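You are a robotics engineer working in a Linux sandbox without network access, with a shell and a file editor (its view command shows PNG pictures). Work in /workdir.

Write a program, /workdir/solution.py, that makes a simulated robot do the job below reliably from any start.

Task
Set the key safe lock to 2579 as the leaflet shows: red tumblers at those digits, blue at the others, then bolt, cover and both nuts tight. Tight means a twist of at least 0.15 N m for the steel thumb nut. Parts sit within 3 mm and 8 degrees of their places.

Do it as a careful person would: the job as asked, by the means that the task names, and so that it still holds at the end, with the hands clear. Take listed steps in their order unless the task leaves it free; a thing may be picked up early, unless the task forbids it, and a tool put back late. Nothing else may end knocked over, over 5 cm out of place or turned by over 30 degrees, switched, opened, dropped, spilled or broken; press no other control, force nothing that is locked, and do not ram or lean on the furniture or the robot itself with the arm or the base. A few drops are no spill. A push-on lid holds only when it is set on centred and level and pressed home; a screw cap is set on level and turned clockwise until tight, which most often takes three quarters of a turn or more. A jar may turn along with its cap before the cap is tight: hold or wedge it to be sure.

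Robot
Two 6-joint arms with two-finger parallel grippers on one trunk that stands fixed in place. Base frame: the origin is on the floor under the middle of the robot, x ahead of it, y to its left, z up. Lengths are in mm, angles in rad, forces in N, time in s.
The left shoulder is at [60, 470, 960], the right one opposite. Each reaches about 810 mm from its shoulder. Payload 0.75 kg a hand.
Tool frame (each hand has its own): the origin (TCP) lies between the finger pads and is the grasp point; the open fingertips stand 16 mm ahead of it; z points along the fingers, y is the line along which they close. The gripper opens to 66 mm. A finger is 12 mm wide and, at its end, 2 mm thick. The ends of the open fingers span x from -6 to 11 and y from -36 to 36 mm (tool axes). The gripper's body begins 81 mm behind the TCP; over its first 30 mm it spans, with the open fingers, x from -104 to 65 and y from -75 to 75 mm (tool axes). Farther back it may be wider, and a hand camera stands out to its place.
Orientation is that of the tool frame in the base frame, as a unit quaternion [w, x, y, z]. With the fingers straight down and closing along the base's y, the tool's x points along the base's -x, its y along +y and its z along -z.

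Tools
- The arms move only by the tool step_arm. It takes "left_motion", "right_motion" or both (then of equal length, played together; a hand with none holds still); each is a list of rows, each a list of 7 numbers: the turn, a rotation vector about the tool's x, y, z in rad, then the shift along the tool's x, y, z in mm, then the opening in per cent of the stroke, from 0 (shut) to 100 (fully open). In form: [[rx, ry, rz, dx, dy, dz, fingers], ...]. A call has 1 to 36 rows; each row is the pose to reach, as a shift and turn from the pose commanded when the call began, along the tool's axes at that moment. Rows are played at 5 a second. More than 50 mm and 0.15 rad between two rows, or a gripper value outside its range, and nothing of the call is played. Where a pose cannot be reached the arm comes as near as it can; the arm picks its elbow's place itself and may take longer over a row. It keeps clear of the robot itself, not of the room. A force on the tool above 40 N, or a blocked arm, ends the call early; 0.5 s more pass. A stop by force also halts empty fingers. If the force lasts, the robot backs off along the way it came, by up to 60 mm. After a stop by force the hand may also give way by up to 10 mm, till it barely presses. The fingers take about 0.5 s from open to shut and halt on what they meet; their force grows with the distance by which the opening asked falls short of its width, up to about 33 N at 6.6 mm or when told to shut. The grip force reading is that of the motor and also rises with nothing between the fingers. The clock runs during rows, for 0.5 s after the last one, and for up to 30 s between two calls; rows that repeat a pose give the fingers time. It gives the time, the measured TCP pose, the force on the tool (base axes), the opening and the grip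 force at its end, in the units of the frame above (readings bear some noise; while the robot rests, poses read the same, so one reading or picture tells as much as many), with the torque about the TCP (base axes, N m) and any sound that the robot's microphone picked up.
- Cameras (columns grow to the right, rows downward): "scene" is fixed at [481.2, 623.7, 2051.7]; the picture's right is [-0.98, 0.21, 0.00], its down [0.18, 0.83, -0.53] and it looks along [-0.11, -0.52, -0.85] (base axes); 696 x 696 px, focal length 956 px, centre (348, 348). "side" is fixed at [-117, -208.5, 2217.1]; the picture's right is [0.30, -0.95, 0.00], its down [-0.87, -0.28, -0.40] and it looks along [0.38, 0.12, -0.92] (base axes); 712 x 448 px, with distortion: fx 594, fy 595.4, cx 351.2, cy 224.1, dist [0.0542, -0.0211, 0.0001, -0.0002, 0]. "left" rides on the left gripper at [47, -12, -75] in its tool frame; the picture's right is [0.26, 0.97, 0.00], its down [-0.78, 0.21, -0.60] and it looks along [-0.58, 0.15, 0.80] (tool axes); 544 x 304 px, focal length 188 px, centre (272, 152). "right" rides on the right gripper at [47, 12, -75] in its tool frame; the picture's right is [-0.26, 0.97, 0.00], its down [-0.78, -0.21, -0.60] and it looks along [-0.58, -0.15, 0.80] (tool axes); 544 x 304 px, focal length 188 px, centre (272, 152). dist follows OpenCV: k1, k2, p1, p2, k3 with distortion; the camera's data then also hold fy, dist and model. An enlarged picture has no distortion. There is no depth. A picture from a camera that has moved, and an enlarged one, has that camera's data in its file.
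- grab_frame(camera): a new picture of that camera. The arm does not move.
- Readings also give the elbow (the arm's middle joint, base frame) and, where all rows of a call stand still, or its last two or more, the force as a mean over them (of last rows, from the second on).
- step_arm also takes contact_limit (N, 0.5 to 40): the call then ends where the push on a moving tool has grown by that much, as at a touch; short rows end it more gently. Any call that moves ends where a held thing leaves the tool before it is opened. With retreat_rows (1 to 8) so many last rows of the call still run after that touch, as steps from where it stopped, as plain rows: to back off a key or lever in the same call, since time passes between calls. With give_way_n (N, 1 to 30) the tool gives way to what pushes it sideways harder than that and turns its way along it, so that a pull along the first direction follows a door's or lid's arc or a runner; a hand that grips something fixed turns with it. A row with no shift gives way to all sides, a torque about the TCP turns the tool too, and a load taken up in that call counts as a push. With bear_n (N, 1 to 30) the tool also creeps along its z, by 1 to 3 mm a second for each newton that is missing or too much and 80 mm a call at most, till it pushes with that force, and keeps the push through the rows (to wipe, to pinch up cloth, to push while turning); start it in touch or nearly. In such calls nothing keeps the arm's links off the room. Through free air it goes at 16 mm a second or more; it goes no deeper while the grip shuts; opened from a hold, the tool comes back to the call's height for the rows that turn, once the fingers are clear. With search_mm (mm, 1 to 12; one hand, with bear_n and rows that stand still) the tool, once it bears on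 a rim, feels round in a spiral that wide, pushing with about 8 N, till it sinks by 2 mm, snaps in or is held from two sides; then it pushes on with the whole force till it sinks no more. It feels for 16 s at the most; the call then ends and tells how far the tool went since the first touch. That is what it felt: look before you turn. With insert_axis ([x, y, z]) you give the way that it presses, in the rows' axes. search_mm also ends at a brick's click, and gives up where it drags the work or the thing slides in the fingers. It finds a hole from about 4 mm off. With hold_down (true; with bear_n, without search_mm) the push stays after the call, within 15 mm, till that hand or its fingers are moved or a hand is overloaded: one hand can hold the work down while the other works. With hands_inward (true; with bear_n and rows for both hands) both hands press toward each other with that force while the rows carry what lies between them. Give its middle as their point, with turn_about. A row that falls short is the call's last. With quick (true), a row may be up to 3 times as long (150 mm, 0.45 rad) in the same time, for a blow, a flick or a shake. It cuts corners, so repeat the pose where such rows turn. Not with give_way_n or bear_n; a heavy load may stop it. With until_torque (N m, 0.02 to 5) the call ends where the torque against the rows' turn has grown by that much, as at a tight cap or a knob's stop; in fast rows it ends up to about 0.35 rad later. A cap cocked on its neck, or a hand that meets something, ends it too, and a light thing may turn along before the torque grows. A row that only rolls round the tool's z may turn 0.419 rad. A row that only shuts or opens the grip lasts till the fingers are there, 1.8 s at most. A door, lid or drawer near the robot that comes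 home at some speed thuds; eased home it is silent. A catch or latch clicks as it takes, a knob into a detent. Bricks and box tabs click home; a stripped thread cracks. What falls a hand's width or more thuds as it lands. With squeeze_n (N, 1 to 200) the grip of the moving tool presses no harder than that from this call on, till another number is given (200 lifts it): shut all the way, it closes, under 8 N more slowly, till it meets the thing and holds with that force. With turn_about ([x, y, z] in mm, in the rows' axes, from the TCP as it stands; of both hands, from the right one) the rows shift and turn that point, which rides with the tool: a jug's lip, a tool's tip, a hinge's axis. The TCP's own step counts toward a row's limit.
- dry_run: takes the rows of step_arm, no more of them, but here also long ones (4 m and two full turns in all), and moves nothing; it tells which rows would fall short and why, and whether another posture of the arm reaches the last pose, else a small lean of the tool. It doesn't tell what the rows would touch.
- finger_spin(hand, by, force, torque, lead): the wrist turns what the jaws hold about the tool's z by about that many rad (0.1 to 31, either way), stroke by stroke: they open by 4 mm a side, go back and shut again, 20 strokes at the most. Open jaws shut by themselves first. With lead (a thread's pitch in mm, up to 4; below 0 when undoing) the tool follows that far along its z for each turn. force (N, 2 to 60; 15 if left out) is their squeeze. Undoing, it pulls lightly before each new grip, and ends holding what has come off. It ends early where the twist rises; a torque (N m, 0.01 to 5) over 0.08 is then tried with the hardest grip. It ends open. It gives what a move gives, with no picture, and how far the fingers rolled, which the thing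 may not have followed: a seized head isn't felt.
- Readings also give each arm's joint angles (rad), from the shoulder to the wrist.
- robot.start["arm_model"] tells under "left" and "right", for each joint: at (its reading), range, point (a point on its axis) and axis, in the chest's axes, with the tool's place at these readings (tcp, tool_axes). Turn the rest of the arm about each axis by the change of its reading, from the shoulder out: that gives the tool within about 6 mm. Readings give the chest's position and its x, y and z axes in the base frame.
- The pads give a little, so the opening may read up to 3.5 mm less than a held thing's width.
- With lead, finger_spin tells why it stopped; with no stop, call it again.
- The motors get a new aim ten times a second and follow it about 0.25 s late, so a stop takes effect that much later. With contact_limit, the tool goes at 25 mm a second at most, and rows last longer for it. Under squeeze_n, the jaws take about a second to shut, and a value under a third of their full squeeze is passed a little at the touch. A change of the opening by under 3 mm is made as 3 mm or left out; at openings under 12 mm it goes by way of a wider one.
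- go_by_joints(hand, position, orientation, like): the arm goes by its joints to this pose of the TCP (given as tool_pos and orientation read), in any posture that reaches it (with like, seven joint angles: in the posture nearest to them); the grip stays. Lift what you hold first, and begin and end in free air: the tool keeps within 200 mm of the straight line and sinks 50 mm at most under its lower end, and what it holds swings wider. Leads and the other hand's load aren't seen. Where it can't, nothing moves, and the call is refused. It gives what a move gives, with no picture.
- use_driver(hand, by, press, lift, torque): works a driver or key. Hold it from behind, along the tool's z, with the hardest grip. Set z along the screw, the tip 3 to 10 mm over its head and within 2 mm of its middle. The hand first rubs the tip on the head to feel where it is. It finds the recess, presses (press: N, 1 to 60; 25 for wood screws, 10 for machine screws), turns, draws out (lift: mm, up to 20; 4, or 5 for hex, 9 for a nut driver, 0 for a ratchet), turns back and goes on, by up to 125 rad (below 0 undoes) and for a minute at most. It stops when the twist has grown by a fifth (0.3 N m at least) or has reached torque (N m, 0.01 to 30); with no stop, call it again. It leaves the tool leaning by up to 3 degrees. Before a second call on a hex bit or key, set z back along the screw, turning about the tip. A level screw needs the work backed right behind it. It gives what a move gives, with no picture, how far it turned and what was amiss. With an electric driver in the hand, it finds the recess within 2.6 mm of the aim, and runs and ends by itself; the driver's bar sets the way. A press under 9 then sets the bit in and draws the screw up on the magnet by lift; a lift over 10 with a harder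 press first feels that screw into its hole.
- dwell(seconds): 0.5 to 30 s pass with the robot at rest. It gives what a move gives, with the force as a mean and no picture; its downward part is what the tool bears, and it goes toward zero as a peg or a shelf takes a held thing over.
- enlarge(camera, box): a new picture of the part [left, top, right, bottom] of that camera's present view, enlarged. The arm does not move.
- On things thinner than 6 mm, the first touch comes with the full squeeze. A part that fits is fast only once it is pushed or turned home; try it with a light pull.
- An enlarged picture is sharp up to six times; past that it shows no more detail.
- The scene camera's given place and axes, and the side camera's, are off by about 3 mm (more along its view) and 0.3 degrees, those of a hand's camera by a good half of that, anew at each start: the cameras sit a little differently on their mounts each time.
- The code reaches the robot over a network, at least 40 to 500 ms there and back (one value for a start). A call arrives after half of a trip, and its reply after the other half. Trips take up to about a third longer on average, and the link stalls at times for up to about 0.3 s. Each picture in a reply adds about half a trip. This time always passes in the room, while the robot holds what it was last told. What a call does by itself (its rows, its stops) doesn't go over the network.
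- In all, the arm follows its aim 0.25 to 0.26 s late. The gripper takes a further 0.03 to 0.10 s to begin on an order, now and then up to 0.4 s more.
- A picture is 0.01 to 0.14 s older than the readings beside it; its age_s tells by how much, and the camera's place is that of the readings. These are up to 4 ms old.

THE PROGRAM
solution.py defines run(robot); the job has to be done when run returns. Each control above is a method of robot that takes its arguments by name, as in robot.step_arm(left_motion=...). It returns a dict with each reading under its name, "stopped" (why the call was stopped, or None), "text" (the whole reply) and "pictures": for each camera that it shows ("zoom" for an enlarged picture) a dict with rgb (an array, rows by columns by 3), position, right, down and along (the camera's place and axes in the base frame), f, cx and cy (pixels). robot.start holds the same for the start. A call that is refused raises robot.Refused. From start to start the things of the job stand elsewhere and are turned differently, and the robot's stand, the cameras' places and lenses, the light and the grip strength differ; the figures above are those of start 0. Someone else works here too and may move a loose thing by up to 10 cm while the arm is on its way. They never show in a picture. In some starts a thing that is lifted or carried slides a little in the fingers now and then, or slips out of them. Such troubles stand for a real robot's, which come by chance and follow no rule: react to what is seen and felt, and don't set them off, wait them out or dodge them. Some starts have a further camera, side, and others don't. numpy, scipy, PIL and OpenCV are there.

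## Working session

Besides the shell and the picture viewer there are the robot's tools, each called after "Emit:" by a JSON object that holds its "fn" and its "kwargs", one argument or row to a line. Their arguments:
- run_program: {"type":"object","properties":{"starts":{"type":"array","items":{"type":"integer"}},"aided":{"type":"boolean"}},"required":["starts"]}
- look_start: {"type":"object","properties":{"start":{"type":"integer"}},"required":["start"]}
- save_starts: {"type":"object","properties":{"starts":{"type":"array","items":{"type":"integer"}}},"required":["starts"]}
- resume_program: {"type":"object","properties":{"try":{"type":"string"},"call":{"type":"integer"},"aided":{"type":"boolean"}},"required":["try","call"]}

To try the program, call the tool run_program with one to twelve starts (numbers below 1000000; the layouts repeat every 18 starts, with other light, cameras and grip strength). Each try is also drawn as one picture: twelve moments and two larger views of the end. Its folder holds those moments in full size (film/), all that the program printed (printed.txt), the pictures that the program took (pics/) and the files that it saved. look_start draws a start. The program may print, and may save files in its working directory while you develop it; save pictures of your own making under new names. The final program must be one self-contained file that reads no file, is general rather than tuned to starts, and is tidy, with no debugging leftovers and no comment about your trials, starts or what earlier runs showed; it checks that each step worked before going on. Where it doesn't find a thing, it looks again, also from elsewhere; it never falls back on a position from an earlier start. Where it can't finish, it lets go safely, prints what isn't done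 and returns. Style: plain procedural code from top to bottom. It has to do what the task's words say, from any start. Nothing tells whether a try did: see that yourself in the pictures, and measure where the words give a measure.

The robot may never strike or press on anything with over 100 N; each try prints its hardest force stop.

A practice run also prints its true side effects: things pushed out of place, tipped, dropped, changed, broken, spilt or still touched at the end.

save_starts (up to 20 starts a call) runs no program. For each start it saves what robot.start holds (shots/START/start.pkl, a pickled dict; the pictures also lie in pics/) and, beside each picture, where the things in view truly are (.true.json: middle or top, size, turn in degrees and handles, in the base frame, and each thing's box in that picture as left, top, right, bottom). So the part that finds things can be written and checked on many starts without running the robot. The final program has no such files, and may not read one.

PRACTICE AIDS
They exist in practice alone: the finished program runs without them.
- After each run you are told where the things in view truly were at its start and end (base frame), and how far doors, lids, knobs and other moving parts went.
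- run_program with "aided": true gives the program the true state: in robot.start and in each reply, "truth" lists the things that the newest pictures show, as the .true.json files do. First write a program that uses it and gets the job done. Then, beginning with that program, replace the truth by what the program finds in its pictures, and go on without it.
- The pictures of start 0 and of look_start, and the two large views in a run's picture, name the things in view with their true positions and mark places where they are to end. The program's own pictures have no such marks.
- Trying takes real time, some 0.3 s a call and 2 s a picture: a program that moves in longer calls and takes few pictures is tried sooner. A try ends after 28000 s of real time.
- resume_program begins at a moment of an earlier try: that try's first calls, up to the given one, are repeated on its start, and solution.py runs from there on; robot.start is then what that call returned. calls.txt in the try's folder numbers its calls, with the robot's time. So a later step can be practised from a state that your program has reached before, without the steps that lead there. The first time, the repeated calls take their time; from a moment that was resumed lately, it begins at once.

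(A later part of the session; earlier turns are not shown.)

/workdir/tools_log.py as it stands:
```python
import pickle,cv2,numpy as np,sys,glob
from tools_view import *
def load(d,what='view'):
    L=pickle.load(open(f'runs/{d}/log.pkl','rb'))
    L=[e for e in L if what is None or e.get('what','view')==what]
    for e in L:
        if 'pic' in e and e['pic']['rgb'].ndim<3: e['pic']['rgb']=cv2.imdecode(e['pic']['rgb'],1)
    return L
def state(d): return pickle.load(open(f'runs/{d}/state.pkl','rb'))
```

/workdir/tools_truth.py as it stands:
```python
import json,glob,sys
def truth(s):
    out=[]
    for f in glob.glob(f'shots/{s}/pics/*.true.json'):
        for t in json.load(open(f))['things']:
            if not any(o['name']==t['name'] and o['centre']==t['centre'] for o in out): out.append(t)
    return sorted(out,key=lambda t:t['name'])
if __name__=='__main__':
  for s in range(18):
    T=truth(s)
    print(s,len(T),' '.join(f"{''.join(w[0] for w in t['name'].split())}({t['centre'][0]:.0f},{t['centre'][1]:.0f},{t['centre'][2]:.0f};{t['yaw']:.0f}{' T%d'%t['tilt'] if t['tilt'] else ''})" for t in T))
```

View /workdir/runs/019_start11/film.png

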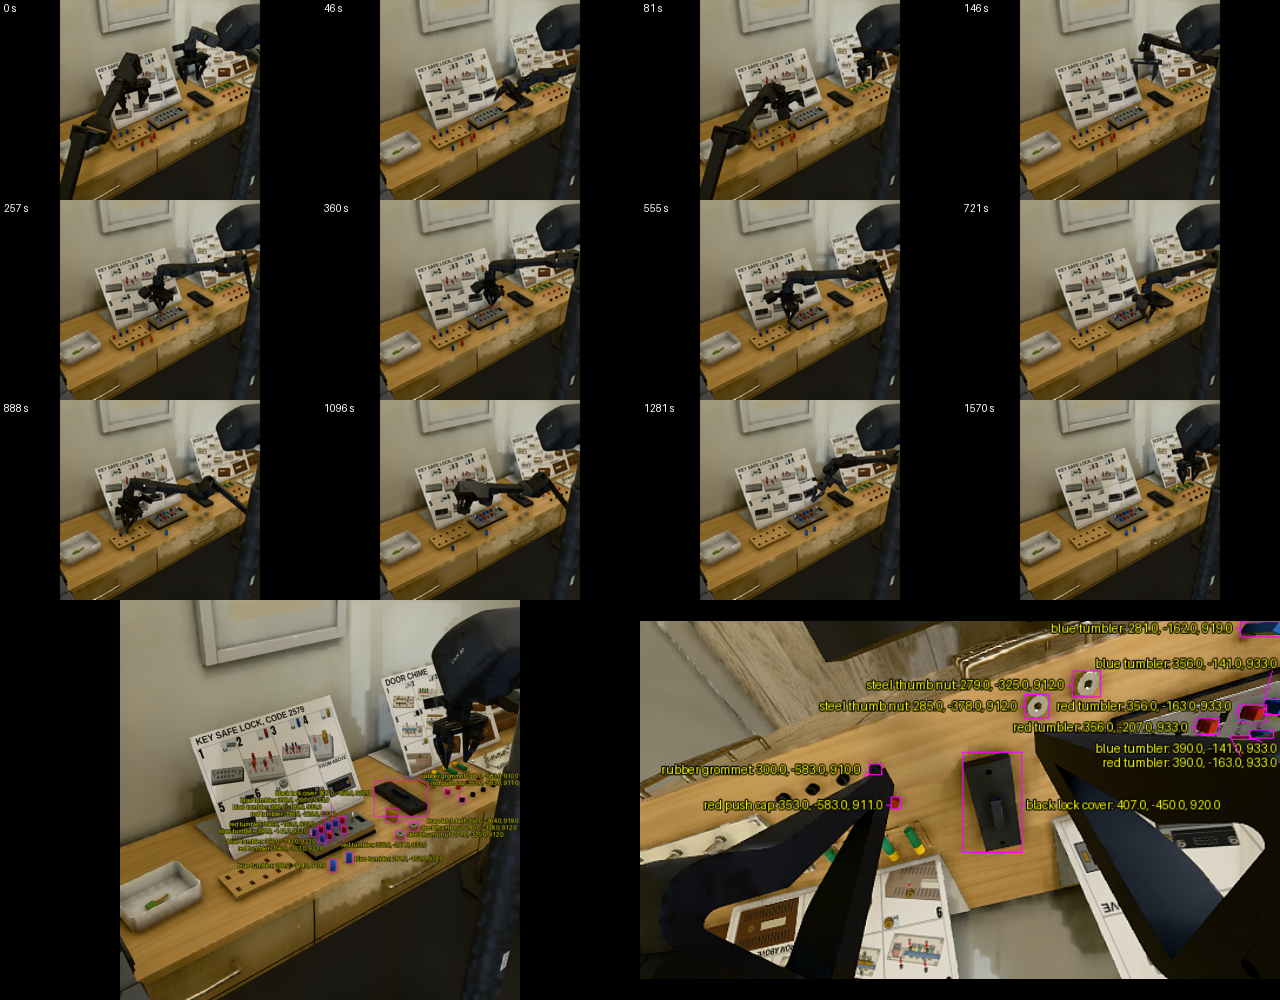

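```bash
cd /workdir && grep -v -E "settle|lower|\] hold|\] door [01]|\] error|notch" runs/019_start13/trace.txt | cut -c1-190 | head -300
```

```text
[80 189s] found block 0.52 [-14.37 227.15 -22.27] [0. 0. 1.]
[80 189s] found tray 0.64 [ 31.89 446.66  -5.7 ] [0. 0. 1.]
[80 189s] found cover 0.59 [   4.55 -205.44  -20.29] [-0. -0.  1.]
[80 189s] found red 0.35 [-86.43 208.53 -14.76] [0. 0. 1.]
[80 189s] found red 0.34 [-87.65 120.86 -14.95] [0. 0. 1.]
[80 189s] found red 0.34 [  8.14 294.98  -9.65] [0. 0. 1.]
[80 189s] found red 0.26 [ 70.8  179.4  -13.94] [0. 0. 1.]
[80 189s] found blue 0.43 [ -8.69 120.07 -14.95] [-0. -0.  1.]
[80 189s] found blue 0.38 [-115.61  316.23  -14.05] [0. 0. 1.]
[80 189s] found blue 0.38 [-93.59 158.43 -15.18] [0. 0. 1.]
[80 189s] found blue 0.33 [ 12.19 192.66  -9.31] [-0.  0.  1.]
[80 189s] found blue 0.33 [ 42.6  119.73 -14.39] [ 0. -0.  1.]
[80 189s] found blue 0.22 [ 39.08 262.09 -15.48] [-0. -0.  1.]
[80 189s] found bolt 0.41 [ -77.21 -346.62  -15.21] [-0.  0.  1.]
[80 189s] found nut 0.46 [-87.42 -97.58 -21.7 ] [-0.  0.  1.]
[80 189s] found nut 0.38 [ -72.71 -268.52  -21.84] [-0.  0.  1.]
[80 189s] survey {'block': 1, 'tray': 1, 'cover': 1, 'red': 4, 'blue': 6, 'bolt': 1, 'nut': 2}
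[80 189s] CHECKPOINT red tumbler at 2
[80 189s] plan red right 8.0 3.05 True [-87.65 120.86 -14.95] [17.03 32.98  0.  ]
[86 219s] look red 0.3 1.0 [2.72 0.37 1.3 ] [-0.  0.  1.]
[93 228s] shut [0.26 0.12 1.   0.3  0.23 0.43] 6.8
[110 260s] entered 13.37
[116 266s] home red tumbler at 2 0.89 69.29 [  0.41   0.47   0.17 -12.33   4.07  -6.8 ] [0.83]
[116 266s] CHECKPOINT red tumbler at 5
[116 266s] plan red left 8.0 5.17 False [ 70.23 179.42 -13.94] [-95.52  58.11 -14.  ]
[122 283s] look red 0.29 0.5 [-0.    0.28  0.02] [-0.  0.  1.]
[133 309s] found red 0.37 [ 68.7  180.16 -14.34] [0. 0. 1.]
[133 309s] CHECKPOINT red tumbler at 5
[133 309s] plan red left 12.0 4.87 False [-87.   208.55 -14.76] [-95.52  58.11 -14.  ]
[136 317s] look red 0.13 0.36 [-2.71 -0.8   0.27] [0. 0. 1.]
[148 348s] found red 0.41 [-88.76 207.53 -15.09] [-0.  0.  1.]
[148 348s] CHECKPOINT red tumbler at 5
[148 348s] plan red left 12.0 4.92 False [  7.56 295.    -9.65] [-95.48 106.11 -14.  ]
[151 358s] look red 0.12 0.53 [ 1.74 -3.53 -0.3 ] [0. 0. 1.]
[163 384s] found red 0.32 [  8.94 294.51  -9.58] [0. 0. 1.]
[163 384s] CHECKPOINT red tumbler at 5
[163 384s] plan red left 8.0 5.21 False [ 68.7  180.16 -14.34] [-95.52  58.11 -14.  ]
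[167 396s] look red 0.37 0.91 [ 0.6   1.1  -0.78] [-0.  0.  1.]
[174 406s] shut [ 0.46 -0.14  3.68  4.53  3.28 -0.6 ] 6.8
[187 427s] CHECKPOINT red tumbler at 5
[187 427s] plan red right 12.0 2.59 True [-94.83  56.87 -13.95] [ 16.92 -33.04   0.  ]
[193 440s] look red 0.35 0.84 [1.53 0.18 0.48] [0.01 0.   1.  ]
[203 454s] shut [ 0.11  0.02  2.84 -1.01  7.56 -2.14] 11.0
[222 480s] entered 12.89
[228 486s] home red tumbler at 5 1.0 66.78 [-0.25 -0.19 -0.15 -1.48 -4.54  6.89] [0.83]
[228 486s] CHECKPOINT red tumbler at 7
[228 486s] plan red left 12.0 4.8 False [-88.28 207.88 -15.09] [-95.   106.45 -14.  ]
[233 503s] look red 0.17 0.32 [-0.79  0.61 -0.09] [0. 0. 1.]
[241 514s] shut [0.17 0.76 1.5  0.53 0.01 1.15] 10.6
[259 544s] CHECKPOINT red tumbler at 7
[259 544s] plan red right 12.0 2.65 True [-94.18 104.62 -13.97] [-17.  33.   0.]
[265 557s] look red 0.28 0.53 [ 2.55  2.13 -0.4 ] [0. 0. 1.]
[272 567s] shut [ 0.16 -0.34  0.03  0.19 -3.88 -3.25] 10.6
[286 588s] entered 14.03
[291 592s] home red tumbler at 7 0.81 59.78 [  0.37   0.5    2.24 -11.95  -4.95 -11.08] [0.83]
[291 592s] CHECKPOINT red tumbler at 9
[291 592s] plan red left 12.0 4.8 False [  9.22 294.33  -9.58] [-95.2  105.93 -14.  ]
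[296 609s] look red 0.23 0.78 [ 0.52 -0.67  0.94] [-0.  0.  1.]
[304 619s] shut [ -0.42   0.48   3.23 -11.48  -2.72  -1.06] 11.0
[318 638s] CHECKPOINT red tumbler at 9
[318 638s] plan red right 12.0 2.62 True [-94.74 105.06 -13.98] [-17.02 -10.98   0.  ]
[324 652s] look red 0.23 0.82 [1.78 1.55 0.43] [0. 0. 1.]
[332 664s] shut [-0.48 -0.14  0.3   0.19 -7.8  -1.73] 11.0
[348 687s] entered 13.21
[354 693s] home red tumbler at 9 0.75 57.34 [ 0.04  0.73  3.13 -5.53  3.68 -5.05] [0.83]
[354 693s] CHECKPOINT blue tumbler at 1
[354 693s] plan blue left 12.0 6.66 False [ 42.5  119.73 -14.39] [-95.01 106.08 -14.  ]
[359 706s] look blue 0.36 0.97 [-1.01  0.15 -0.38] [ 0. -0.  1.]
[369 724s] shut [ 0.45  0.74  1.18 -6.73 -0.18 -2.17] 10.6
[381 744s] CHECKPOINT blue tumbler at 1
[381 744s] plan blue right 12.0 5.74 True [ -8.79 120.07 -14.95] [17. 55.  0.]
[387 758s] look blue 0.48 0.86 [2.78 0.23 0.81] [ 0. -0.  1.]
[397 776s] shut [ 0.02  0.29  0.52  6.67 -1.6  -1.55] 10.6
[412 796s] entered 13.36
[418 801s] home blue tumbler at 1 0.89 35.43 [ 0.79 -0.04  9.94  0.61 15.01 -1.12] [0.88]
[428 825s] door search 0.63 0.97 [ 0.25 -0.39  0.  ]
[436 845s] home blue tumbler at 1 1.0 232.0 [-0.22 -0.1  -0.32  0.29 -4.06 -4.61] [0.94]
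[436 845s] CHECKPOINT blue tumbler at 3
[436 845s] plan blue right 12.0 2.72 True [-93.84 105.52 -13.93] [17.   11.01  0.  ]
[439 851s] look blue 0.36 0.99 [2.45 1.84 1.07] [ 0. -0.  1.]
[447 862s] shut [ 0.84  0.09  0.83  1.87 -5.34  1.24] 10.6
[463 887s] entered 13.28
[468 891s] home blue tumbler at 3 0.95 65.6 [-0.36 -0.16  0.34  1.37  3.66 10.  ] [0.83]
[468 891s] CHECKPOINT blue tumbler at 4
[468 891s] plan blue right 12.0 3.55 True [-93.49 158.47 -15.18] [ 16.97 -11.04   0.  ]
[472 900s] look blue 0.27 0.76 [ 2.36 -0.61  0.05] [0. 0. 1.]
[472 900s] plan blue right 12.0 3.54 True [-91.13 157.87 -15.13] [ 16.97 -11.04   0.  ]
[476 909s] look blue 0.32 0.81 [-0.54  0.47  0.85] [-0.  0.  1.]
[489 930s] shut [-1.33 -0.06  3.59 -0.28 -9.45 -1.  ] 10.6
[508 965s] entered 13.87
[514 971s] home blue tumbler at 4 0.8 61.22 [ 0.43  0.15  4.   -6.18  7.09 -6.25] [0.83]
[524 994s] door search 0.62 0.96 [ 0.21 -0.45 -0.  ]
[532 1013s] home blue tumbler at 4 0.99 225.93 [-0.25 -0.07 -0.91 -1.15 -4.04 -4.11] [0.94]
[532 1013s] CHECKPOINT blue tumbler at 6
[532 1013s] plan blue left 12.0 5.06 False [ 11.99 192.93  -9.31] [-95.11 106.36 -14.  ]
[537 1029s] look blue 0.17 1.0 [-1.28 -0.68  0.84] [-0. -0.  1.]
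[544 1039s] shut [ 0.19  0.   -0.05 -3.85  3.82  0.72] 10.6
[556 1057s] CHECKPOINT blue tumbler at 6
[556 1057s] plan blue right 12.0 2.84 True [-94.73 105.45 -13.97] [-17.02  54.99   0.  ]
[562 1070s] look blue 0.36 1.0 [2.08 1.32 0.34] [-0.  0.  1.]
[570 1082s] shut [ -0.74  -1.17   2.01   6.75 -11.58   0.19] 11.0
[632 1251s] !! step_arm stopped in row 16 (right hand): the force on the tool passed its limit at 40 N (the readings are from after the stop); the commanded pose is now the measured one []
[675 1366s] found blue 0.54 [ -89.61 -153.59  -15.07] [0. 0. 1.]
[684 1389s] door search 0.62 0.97 [ 0.69 -0.84 -0.  ]
[684 1389s] CHECKPOINT blue tumbler at 6
[684 1389s] plan blue left 12.0 5.12 False [ 39.13 262.57 -15.48] [-90.11  58.57 -14.  ]
[689 1408s] look blue 0.13 0.98 [ 2.23 -0.65  0.99] [-0.  0.  1.]
[697 1421s] shut [ 1.27  1.04  0.01 -8.84 10.19 -1.81] 10.6
[712 1454s] CHECKPOINT blue tumbler at 6
[712 1454s] plan blue right 12.0 2.79 True [-90.38  58.52 -13.98] [-17.15  54.95   0.  ]
[718 1472s] look blue 0.26 0.91 [ 1.49  0.29 -0.07] [-0.  0.  1.]
[729 1486s] shut [-0.71  0.53  3.36 -8.1   1.08 -1.64] 11.0
[754 1532s] entered 12.62
[760 1538s] home blue tumbler at 6 0.91 69.44 [ 0.44 -0.06  3.41 -4.67  9.41 -4.56] [0.85]
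[760 1538s] CHECKPOINT blue tumbler at 8
[760 1538s] plan blue right 12.0 2.45 True [ -90.78 -154.43  -15.07] [-17.02  10.98   0.  ]
[764 1549s] look blue 0.36 0.92 [ 0.3  -0.    0.47] [-0.  0.  1.]
[772 1561s] shut [-0.29 -0.18  0.68  5.09 -3.17  2.85] 11.0
[785 1583s] entered 13.74
[791 1588s] home blue tumbler at 8 0.98 65.57 [-0.48 -0.03  0.22  1.16 -0.78  3.73] [0.83]
[791 1588s] CHECKPOINT blue tumbler at 0
[839 1702s] found block 0.53 [-11.69 227.61 -21.73] [-0.  0.  1.]
[839 1702s] found blue 0.45 [-116.96  316.57  -14.8 ] [-0.  0.  1.]
[839 1702s] CHECKPOINT blue tumbler at 0
[839 1702s] plan blue left 12.0 4.76 False [-116.96  316.57  -14.8 ] [-95.27 106.59 -14.  ]
[844 1727s] look blue 0.3 0.51 [ 3.19 -0.7  -0.27] [ 0. -0.  1.]
[856 1755s] found blue 0.52 [-115.02  316.17  -13.48] [-0.  0.  1.]
[856 1755s] CHECKPOINT blue tumbler at 0
[856 1755s] plan blue left 12.0 4.76 False [-115.02  316.17  -13.48] [-95.27 106.59 -14.  ]
[860 1768s] look blue 0.3 0.84 [ 0.96 -0.92 -0.92] [0. 0. 1.]
[868 1781s] shut [-0.64 -0.57 -0.45 -3.59 -4.03 -0.5 ] 10.6
[884 1813s] CHECKPOINT blue tumbler at 0
[884 1813s] plan blue right 12.0 2.63 True [-94.99 105.87 -13.99] [-17.02 -32.99   0.  ]
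[890 1827s] look blue 0.27 0.98 [ 3.58 -1.09  0.94] [ 0. -0.  1.]
[896 1836s] shut [-0.49 -0.1  -0.73 -3.68 -8.13 -2.8 ] 10.6
[916 1865s] entered 11.81
[922 1871s] home blue tumbler at 0 0.83 61.14 [-0.28  1.03 -0.15 -9.71  3.61 -7.54] [0.83]
[922 1871s] CHECKPOINT bolt
[922 1871s] plan bolt right 30.0 2.42 True [ -76.44 -346.64  -15.21] [  0.19 -79.01   0.  ]
[925 1877s] look bolt 0.32 0.44 [-0.04  2.66 -1.79] [-1. -0.  0.]
[937 1906s] found bolt 0.54 [ -76.45 -346.55  -16.04] [-0.  0.  1.]
[937 1906s] CHECKPOINT bolt
[937 1906s] plan bolt right 30.0 2.42 True [ -76.45 -346.55  -16.04] [  0.19 -79.01   0.  ]
[941 1918s] look bolt 0.31 0.21 [-2.26  1.18  0.42] [ 0. -0.  1.]
[950 1933s] shut [ 0.21  0.36  0.51 -8.81  7.83 -1.66] 29.3
[963 1951s] entered 13.23
[969 1957s] home bolt 0.99 114.44 [-0.33 -0.34  0.58 20.11 -3.94  0.76] [0.83]
[969 1957s] CHECKPOINT cover
[975 1969s] home red tumbler at 2 0.88 127.48 [ 0.42 -0.13 -0.51  0.51  5.31 -1.74] [0.91]
[975 1969s] home red tumbler at 5 0.98 154.26 [-0.06 -0.35 -0.68  4.28 -1.07 -1.17] [0.91]
[975 1969s] home red tumbler at 7 0.97 127.48 [-0.34  0.26 -0.37 -4.82 -4.43  0.36] [0.91]
[975 1969s] home red tumbler at 9 1.0 150.61 [-0.27  0.04 -0.64 -0.67 -1.97  1.2 ] [0.91]
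[975 1969s] home blue tumbler at 1 0.96 138.43 [-0.34 -0.05 -0.59 -1.1  -5.4  -0.49] [0.82]
[975 1969s] home blue tumbler at 3 0.9 150.61 [-0.28  0.1  -0.54 -0.56 -2.78 -1.18] [0.91]
[975 1969s] home blue tumbler at 4 0.96 155.51 [-0.33  0.03 -0.75  0.46 -3.53  0.62] [0.91]
[975 1969s] home blue tumbler at 6 1.0 132.35 [ 0.02  0.47 -0.39 -8.47  0.66  1.33] [0.84]
[975 1969s] home blue tumbler at 8 1.0 149.39 [-0.31  0.18 -0.47 -2.46 -4.06  0.52] [0.91]
[975 1969s] home blue tumbler at 0 0.99 149.39 [ 0.36 -0.03 -0.58  0.58  4.56  1.23] [0.91]
[975 1969s] home bolt 0.97 225.68 [-0.17 -0.36 -0.92  4.52 -0.46  4.08] [0.9]
[978 1979s] plan cover right 14 2.63 True [   4.57 -205.63  -20.29] [ 0.24 10.21  9.  ]
[981 1984s] look cover 0.46 0.97 [-0.53 -0.78 -0.13] [ 0. -0.  1.]
[987 1993s] shut [ 0.5  -0.33 -0.53  2.04  2.22 -0.78] 13.3
[1004 2046s] !! step_arm stopped in row 11 (right hand): the force on the tool passed its limit at 40 N (the readings are from after the stop); the commanded pose is now the measured one []
[1025 2120s] !! step_arm stopped in row 16 (right hand): the force on the tool passed its limit at 40 N (the readings are from after the stop); the commanded pose is now the measured one []
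[1045 2190s] !! step_arm stopped in row 14 (right hand): the force on the tool passed its limit at 40 N (the readings are from after the stop); the commanded pose is now the measured one []
[1070 2235s] found cover 0.74 [  20.3  -193.09  -20.35] [-0.  0.  1.]
[1078 2255s] door search 0.58 0.92 [-17.39 -28.62  -0.01]
[1078 2255s] CHECKPOINT cover
[1083 2269s] home red tumbler at 2 0.87 132.35 [ 0.24 -0.21 -0.65  4.07  2.71 -1.14] [0.91]
[1083 2269s] home red tumbler at 5 0.97 143.32 [-0.21 -0.5  -0.72  7.45 -2.19 -0.07] [0.91]
[1083 2269s] home red tumbler at 7 1.0 145.74 [-0.37  0.38 -0.42 -7.63 -1.68 -0.32] [0.91]
[1083 2269s] home red tumbler at 9 0.93 139.65 [-0.14  0.22 -0.63 -2.52 -1.81  0.23] [0.91]
[1083 2269s] home blue tumbler at 1 0.91 130.06 [-0.15  0.13 -0.61 -2.54 -1.22  0.12] [0.85]
[1083 2269s] home blue tumbler at 3 0.98 159.13 [-0.16  0.23 -0.58 -2.6   0.63 -0.38] [0.91]
[1083 2269s] home blue tumbler at 4 0.96 156.71 [-0.19  0.21 -0.78 -1.73 -1.49 -0.94] [0.91]
[1083 2269s] home blue tumbler at 6 1.0 131.13 [ 0.22  0.8  -0.62 -9.13  3.47 -4.05] [0.82]
[1083 2269s] home blue tumbler at 8 0.98 144.6 [-0.19  0.29 -0.71 -3.91 -2.42 -1.06] [0.91]
[1083 2269s] home blue tumbler at 0 0.91 136.17 [ 0.13 -0.2  -0.63  3.4   3.25  1.61] [0.91]
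[1083 2269s] home bolt 0.96 247.53 [ 0.21  0.01 -0.9  -4.16  3.95  6.84] [0.9]
[1086 2279s] plan cover right 14 2.43 True [  37.69 -164.67  -20.35] [-0.78 10.8   9.  ]
[1089 2284s] look cover 0.48 0.87 [ 0.6  -0.76 -0.04] [-0.  0.  1.]
[1096 2294s] shut [-0.04 -0.82  0.86  3.32  3.36  2.03] 13.3
[1118 2334s] entered 28.3
[1124 2340s] home cover 0.93 436.98 [-0.21 -0.43 -0.36  7.44 -2.65  4.91] [0.71]
[1124 2340s] CHECKPOINT left nut
[1124 2340s] plan nut right 22 3.75 True [-70.33 -69.38 -21.7 ] [-5.5  75.55 25.5 ]
[1129 2354s] look nut 0.54 0.8 [-0.01  0.85  0.22] [-0.  0.  1.]
[1137 2364s] shut [-0.39  0.59  0.06  0.79 -0.72 -2.72] 21.7
[1202 2493s] found nut 0.59 [ -73.22 -107.49  -21.74] [-0.  0.  1.]
[1211 2515s] door search 0.57 0.99 [-1.42  6.15  0.  ]
[1211 2515s] CHECKPOINT left nut
[1211 2515s] plan nut right 22 6.13 True [ -56.6  -230.51  -21.84] [-10.75 141.35  25.5 ]
[1215 2531s] look nut 0.48 0.77 [-0.65  0.7   0.96] [ 0. -0.  1.]
[1223 2543s] shut [  0.39   1.01  -0.11 -11.18   3.01  -2.64] 21.7
[1252 2596s] found nut 0.61 [ -23.66 -192.27  -21.79] [-0.  0.  1.]
[1260 2616s] door search 0.57 0.97 [ 0.02  0.04 -0.  ]
[1260 2616s] CHECKPOINT left nut
[1260 2616s] plan nut right 22 4.89 False [-73.78 -89.59 -21.74] [-73.54 174.5  -20.5 ]
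[1265 2634s] look nut 0.48 0.82 [0.03 0.28 0.19] [-0.  0.  1.]
[1273 2645s] shut [-0.64  0.67  1.23 -1.08  6.58  1.58] 21.7
[1287 2669s] CHECKPOINT left nut
[1287 2669s] plan nut left 22 2.27 True [-72.46 174.43 -20.4 ] [-20.18 267.17  25.5 ]
[1293 2685s] look nut 0.55 0.96 [-1.81 -1.02  0.21] [-0. -0.  1.]
[1305 2706s] shut [ 0.1  -0.12  2.86  8.59 -8.74  0.3 ] 21.3
[1336 2768s] found block 0.71 [  4.27 282.71 -20.52] [-0.  0.  1.]
[1336 2768s] found nut 0.54 [-73.73 173.82 -20.46] [0. 0. 1.]
[1345 2791s] door search 0.55 0.98 [-0.1   0.09 -0.  ]
[1345 2791s] CHECKPOINT left nut
[1345 2791s] plan nut right 22 13.32 False [-32.79 -73.17 -21.79] [-51.99 203.16 -20.5 ]
[1348 2801s] look nut -0.6 0.0 [0.66 0.44 0.01] [-0.  0.  1.]
[1355 2810s] shut [  0.34   0.5   -0.02 -11.38   3.92   3.35] 0.0
[1369 2844s] found nut 0.57 [ 40.3  -94.3  -22.04] [ 0. -0.  1.]
[1369 2844s] CHECKPOINT left nut
[1369 2844s] plan nut right 22 4.82 False [ 40.3  -94.3  -22.04] [-87.93 263.2  -20.5 ]
[1374 2860s] look nut 0.53 0.95 [-0.65 -0.17  0.52] [0. 0. 1.]
[1380 2869s] shut [ 0.05 -0.45 -0.37  3.75  4.79 -0.5 ] 21.7
[1389 2885s] CHECKPOINT left nut
[1389 2885s] plan nut left 22 2.26 True [-86.08 264.09 -20.11] [-71.81 954.47  25.5 ]
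[1395 2901s] look nut 0.52 0.65 [ 5.03 10.44 -0.08] [0. 0. 1.]
[1395 2901s] plan nut left 22 2.24 True [-81.06 274.53 -20.18] [-71.81 954.47  25.5 ]
[1398 2905s] look nut 0.53 0.9 [-0.03  0.51  0.32] [ 0. -0.  1.]
[1405 2915s] shut [-0.92 -0.49  0.6   2.44 -0.57  6.5 ] 21.7
[1435 2980s] found nut 0.57 [-81.32 274.75 -19.92] [-0.  0.  1.]
[1435 2980s] found nut 0.49 [-101.85  233.52  -22.35] [0. 0. 1.]
[1445 3002s] door search 0.57 0.98 [-0.11  0.09  0.  ]
[1445 3002s] CHECKPOINT left nut
[1458 3036s] found nut 0.53 [-225.79 1878.45  -23.01] [-0.  0.  1.]
[1458 3036s] CHECKPOINT left nut
[1470 3067s] found nut 0.57 [-206.48 1921.17  -20.9 ] [-0.  0.  1.]
[1470 3067s] CHECKPOINT left nut
[1483 3100s] found nut 0.54 [-225.86 1878.86  -23.53] [-0.  0.  1.]
[1483 3100s] CHECKPOINT left nut
[1495 3133s] found nut 0.59 [-206.62 1921.11  -20.95] [-0. -0.  1.]
[1495 3133s] CHECKPOINT left nut
[1508 3166s] found nut 0.55 [-225.79 1878.93  -23.56] [-0.  0.  1.]
```

```bash
cd /workdir && cat dev.py show.py; awk -F'[][ ]' '$2>=599 && $2<=645' runs/019_start11/trace.txt | cut -c1-200
```

```text
import glob,pickle,cv2,numpy as np
for f in sorted(glob.glob('/workdir/src/*.py')): exec(compile(open(f).read(),f,'exec'))
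from tools_view import sheet
from tools_log import load
def fresh():
    cell.wood={c:(175,130,68) for c in ("left","right","scene")}
    cell.arms={h:SimpleNamespace(errors=np.zeros(21),grip=66,joints=np.zeros(6),opening=66,sightings=[],finger_ends=None) for h in SIDE}
def view_of(e):
    if e['cam'] in SIDE: a=cell.arms[e['cam']]; a.joints=e['joints']; a.opening=e['opening']
    return as_view(e['cam'],e['pic'])
def overlay(view,items,s=1,dim=True):
    im=view.rgb.copy()
    if dim: im[view.depth<1]=im[view.depth<1]*.7+[0,30,30]
    im=cv2.resize(np.clip(im,0,255).astype(np.uint8),None,fx=s,fy=s,interpolation=cv2.INTER_CUBIC)
    for edges,frame in items:
        if isinstance(edges,str): edges=EDGES[edges]
        p,_,_,o=facing(view,edges,frame)
        if not len(p): continue
        uv,d=project(view,mapped(frame,p)); ok=in_sight(view,uv[None],d[None])[0]
        for (u,v),k,oo in zip(uv,ok,o):
            if abs(u)<2000 and abs(v)<2000: cv2.circle(im,(int((u*s-.5)*16),int((v*s-.5)*16)),12,((0,255,0) if oo else (255,255,255)) if k else (255,0,255),-1,cv2.LINE_AA,4)
    return im
fresh()
def plot(panels,out='v/a.png',W=1700,H=190,marks=None):
    im=np.full((H*len(panels),W,3),255,np.uint8)
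    for k,series in enumerate(panels):
        cv2.line(im,(0,k*H+H//2),(W,k*H+H//2),(200,200,200)); cv2.line(im,(0,k*H),(W,k*H),(0,0,0))
        for i,(y,c) in enumerate(zip(series,[(200,0,0),(0,0,220),(0,150,0)])):
            y=np.array(y,float); m=np.abs(y).max()+1e-9
            P=np.c_[np.linspace(60,W-10,len(y)),k*H+H/2-y/m*(H/2-6)].astype(np.int32)
            cv2.polylines(im,[P],False,c,1,cv2.LINE_AA)
            for p in P: cv2.circle(im,tuple(p),2,c,-1)
            cv2.putText(im,'%.3g'%m,(2,k*H+15+15*i),0,.45,c,1,cv2.LINE_AA)
            for j,t in (marks or {}).items(): cv2.putText(im,t,(int(P[j,0]),k*H+H-4),0,.45,(0,0,0),1,cv2.LINE_AA)
    cv2.imwrite(out,im)
from tools_log import state
from tools_truth import truth as _truth
np.set_printoptions(precision=2,suppress=True,linewidth=170)
NAMES={'red tumbler':'red','blue tumbler':'blue','brass latch bolt':'bolt','black lock cover':'cover','steel thumb nut':'nut','tumbler block':'block','key tray':'tray','key safe door':'door'}
DOORS={0:(423,-146),1:(373,-196),2:(373,-96),3:(373,-96),4:(423,-46),5:(473,4),6:(373,-146),7:(373,-146),16:(373,-146),8:(373,4),9:(373,-196),10:(373,-196),11:(373,-196),12:(373,-196),13:(473,-96),14:(423,-146),15:(423,-296),17:(473,-146)}
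def true_frame(t):
    k=NAMES[t['name']]; c=np.array(t['centre'],float); yaw=np.radians(t['yaw'])
    if k=='door': return pose([c[0],c[1],933])
    if k=='cover': return pose([c[0],c[1],c[2]-7],turn(Z*(yaw+np.pi/2)))
    if k in('block','tray'): return pose([c[0],c[1],912.5 if k=='block' else 927],turn(Z*(yaw+np.pi/2)))
    if k=='nut': return pose([c[0],c[1],c[2]+.5])
    if k in('red','blue') and c[2]<910: return pose(c,turn(Z*(yaw))@ON_WIDE_FACE)
    if k in('red','blue') and c[2]<912: return pose(c,turn(Z*(yaw+np.pi/2))@ON_NARROW_FACE)
    return pose(c,turn(Z*(yaw+np.pi/2)))
def true_things(s,door=None):
    M=np.eye(4) if door is None else door@inverse(pose([*DOORS[s%18],933]))
    return [thing(NAMES[t['name']],M@true_frame(t)) for t in _truth(s%18) if t['name'] in NAMES and t['name']!='key safe door']
def restore(d):
    for k,v in state(d).items(): setattr(cell,k,v)
def view_at(e):
    a=cell.arms.get(e['cam'])
    if a: keep=a.joints,a.opening; a.joints,a.opening=e['joints'],e['opening']
    v=as_view(e['cam'],e['pic']); v.id=e['n']
    if a: a.joints,a.opening=keep
    return v
from dev import *
import sys
d=sys.argv[1]; ns=list(map(int,sys.argv[2:]))
A=load(d,None); ims=[];lab=[]
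try: restore(d)
except Exception: pass
for e in A:
    if e['what']=='view' and abs(e['n']) in map(abs,ns):
        if e['cam'] in SIDE: cell.arms[e['cam']].errors=e['errors']
        v=view_at(e); F=[f for f in A if f['what']=='fit' and f['n']==e['n']]
        ims.append(overlay(v,[(f['kind'],f['frame']) for f in F] if e['n'] in ns else [],dim=False)); lab.append('%d %s'%(e['n'],e['tag']))
sheet(ims,3,labels=lab)
[599 1114s] home blue tumbler at 6 0.67 152.75 [  0.13   0.88  -1.44 -12.29   3.79  -1.11] [0.93]
[599 1114s] CHECKPOINT blue tumbler at 8
[599 1114s] plan blue right 12.0 2.69 True [-85.13 260.3  -13.7 ] [-16.69  10.51   0.  ]
[604 1128s] look blue 0.23 0.8 [ 0.45 -0.5   0.  ] [-0.  0.  1.]
[604 1128s] notch 0.79
[606 1132s] settle 0 False [ 0.81 -0.28 -9.68 -3.53 -1.97] 0.6 [ -2.27  -7.09  17.22   4.98 -12.31  -0.16]
[606 1132s] lower 20.6 -3.4 [281.93  54.41] [-6.2, -15.5, -2.5]
[607 1133s] lower 16.6 1.2 [282.49  55.82] [1.9, 4.6, 6.5]
[608 1135s] lower 5.2 -0.6 [282.58  55.17] [-5.9, -17.5, -2.7]
[609 1136s] lower -1.5 -7.9 [281.98  54.77] [5.3, 13.2, 5.3]
[610 1137s] shut [ 1.07 -0.65  2.57 -9.06 -0.99 -0.08] 10.9
[614 1146s] hold 0.97 37.34 [-0.26  0.03  0.47  2.78  1.95 -6.53] 10.9
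[615 1146s] door 0.84 229.82 [-0.04 -1.54  2.7   8.97  1.53 -0.07]
[615 1146s] error [  1.31   4.2   23.29 -36.95  26.67]
[616 1150s] settle 0 False [-1.58 -0.64 21.67 -1.82 57.95] -0.3 [-2.54  0.2   6.96  3.74 -3.77 -2.04]
[617 1152s] settle 1 False [-0.78  0.15 15.85  1.26 59.69] -0.3 [-3.53  2.56  3.77  3.77 -0.97 -3.64]
[618 1155s] settle 2 False [-0.11 -0.78 14.76  5.31 59.65] -0.3 [-2.26  3.47  2.46  2.69 -0.83 -2.64]
[619 1157s] settle 3 False [-0.75 -1.1  14.52  5.59 62.35] -1.0 [-1.34  4.6  -0.62  1.66 -0.29 -0.38]
[620 1160s] settle 4 False [-0.11  1.28 14.2   3.13 62.66] -0.0 [-2.81  3.65  1.3   1.68 -0.45 -0.55]
[621 1163s] settle 5 True [-0.83 -0.24  7.88  0.55  0.45] -0.7 [-2.81  3.65  1.3   0.97 -1.16 -0.34]
[622 1165s] settle 6 True [ 0.27 -0.46  7.9  -2.45 -2.28] -0.7 [-2.81  3.65  1.3   1.09 -2.01 -1.13]
[623 1168s] settle 7 True [-0.29 -0.02 11.35  2.82  0.29] -0.9 [-2.81  3.65  1.3  -1.19 -3.23  0.57]
[624 1168s] hold 0.91 34.94 [-0.14  0.01  0.07  0.37  7.67  0.03] 10.9
[625 1168s] door 0.85 240.42 [-0.71 -3.31  2.81  8.18 -4.02  1.9 ]
[625 1168s] error [ 0.2   3.91  4.8   7.77 -1.67]
[626 1171s] settle 0 False [ 2.26 -0.42 17.88 -0.5  77.78] -8.7 [-0.61 -9.11  1.9  -0.12 -0.43  0.65]
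[627 1175s] settle 1 False [ 0.21 -0.12 15.98  4.26 80.56] 5.4 [-0.21 -0.78  2.02 -0.16 -0.3   1.  ]
[628 1178s] settle 2 False [-0.69  0.54 16.99  2.34 80.09] 1.2 [-1.58  2.7   0.32  0.07  1.53 -0.86]
[629 1180s] settle 3 False [-0.79 -0.15 13.11  6.09 82.75] -0.7 [-2.49  2.09  0.4   0.56 -0.22 -0.55]
[630 1183s] settle 4 False [-0.21  0.3  17.59  4.42 82.66] -0.7 [-2.55  1.88 -0.16 -0.23  0.71  0.74]
[631 1186s] settle 5 False [-0.45  0.28 13.82  5.31 80.  ] -0.3 [-3.52  1.2   0.86  0.2  -0.79 -0.67]
[632 1188s] settle 6 False [ 0.57 -0.03 14.38  1.84 81.53] -0.6 [-3.82  0.42  1.36  1.87 -0.33 -0.87]
[633 1191s] settle 7 False [ 0.27 -0.79 14.58  7.29 77.07] -0.6 [-2.29 -0.83  2.43  1.16 -2.4  -1.25]
[634 1194s] settle 8 False [-0.11 -0.28 15.37  6.47 81.33] -1.1 [-1.71 -2.39  2.89  0.52 -3.55 -0.06]
[635 1196s] settle 9 False [ 0.87  0.65 18.06 -2.17 81.34] -2.0 [-2.38 -4.09  1.84  2.19  0.53 -0.9 ]
[636 1199s] settle 10 False [-0.39  0.03 16.15  5.57 79.76] -1.6 [-2.39 -5.88  1.63  1.49  0.22 -1.29]
[637 1202s] settle 11 False [-0.58  0.13 16.6   5.04 81.22] -1.9 [-2.74 -7.65  0.76  0.85  0.53 -1.16]
[638 1202s] hold 0.91 36.16 [-0.05  0.03  0.15 -1.6  -0.05  2.29] 10.9
[639 1202s] door 0.72 184.68 [ 1.63 -3.2   2.09 -0.83 -3.87 -6.48]
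[639 1202s] error [-2.77  4.57 24.64  7.71 85.03]
[640 1205s] settle 0 True [ 0.29 -0.33  6.31 -9.33 -1.89] -0.9 [-2.74 -7.65  0.76  0.24  1.6  -1.53]
[641 1205s] hold 1.0 39.76 [-0.05 -0.    0.29  1.69 -3.82 -1.97] 10.9
[642 1205s] door 0.6 207.48 [2.92 0.49 0.5  3.15 7.32 2.75]
[645 1212s] hold 1.0 40.97 [ 0.41 -0.02  0.36 -0.65 -2.93  3.61] 10.9
```

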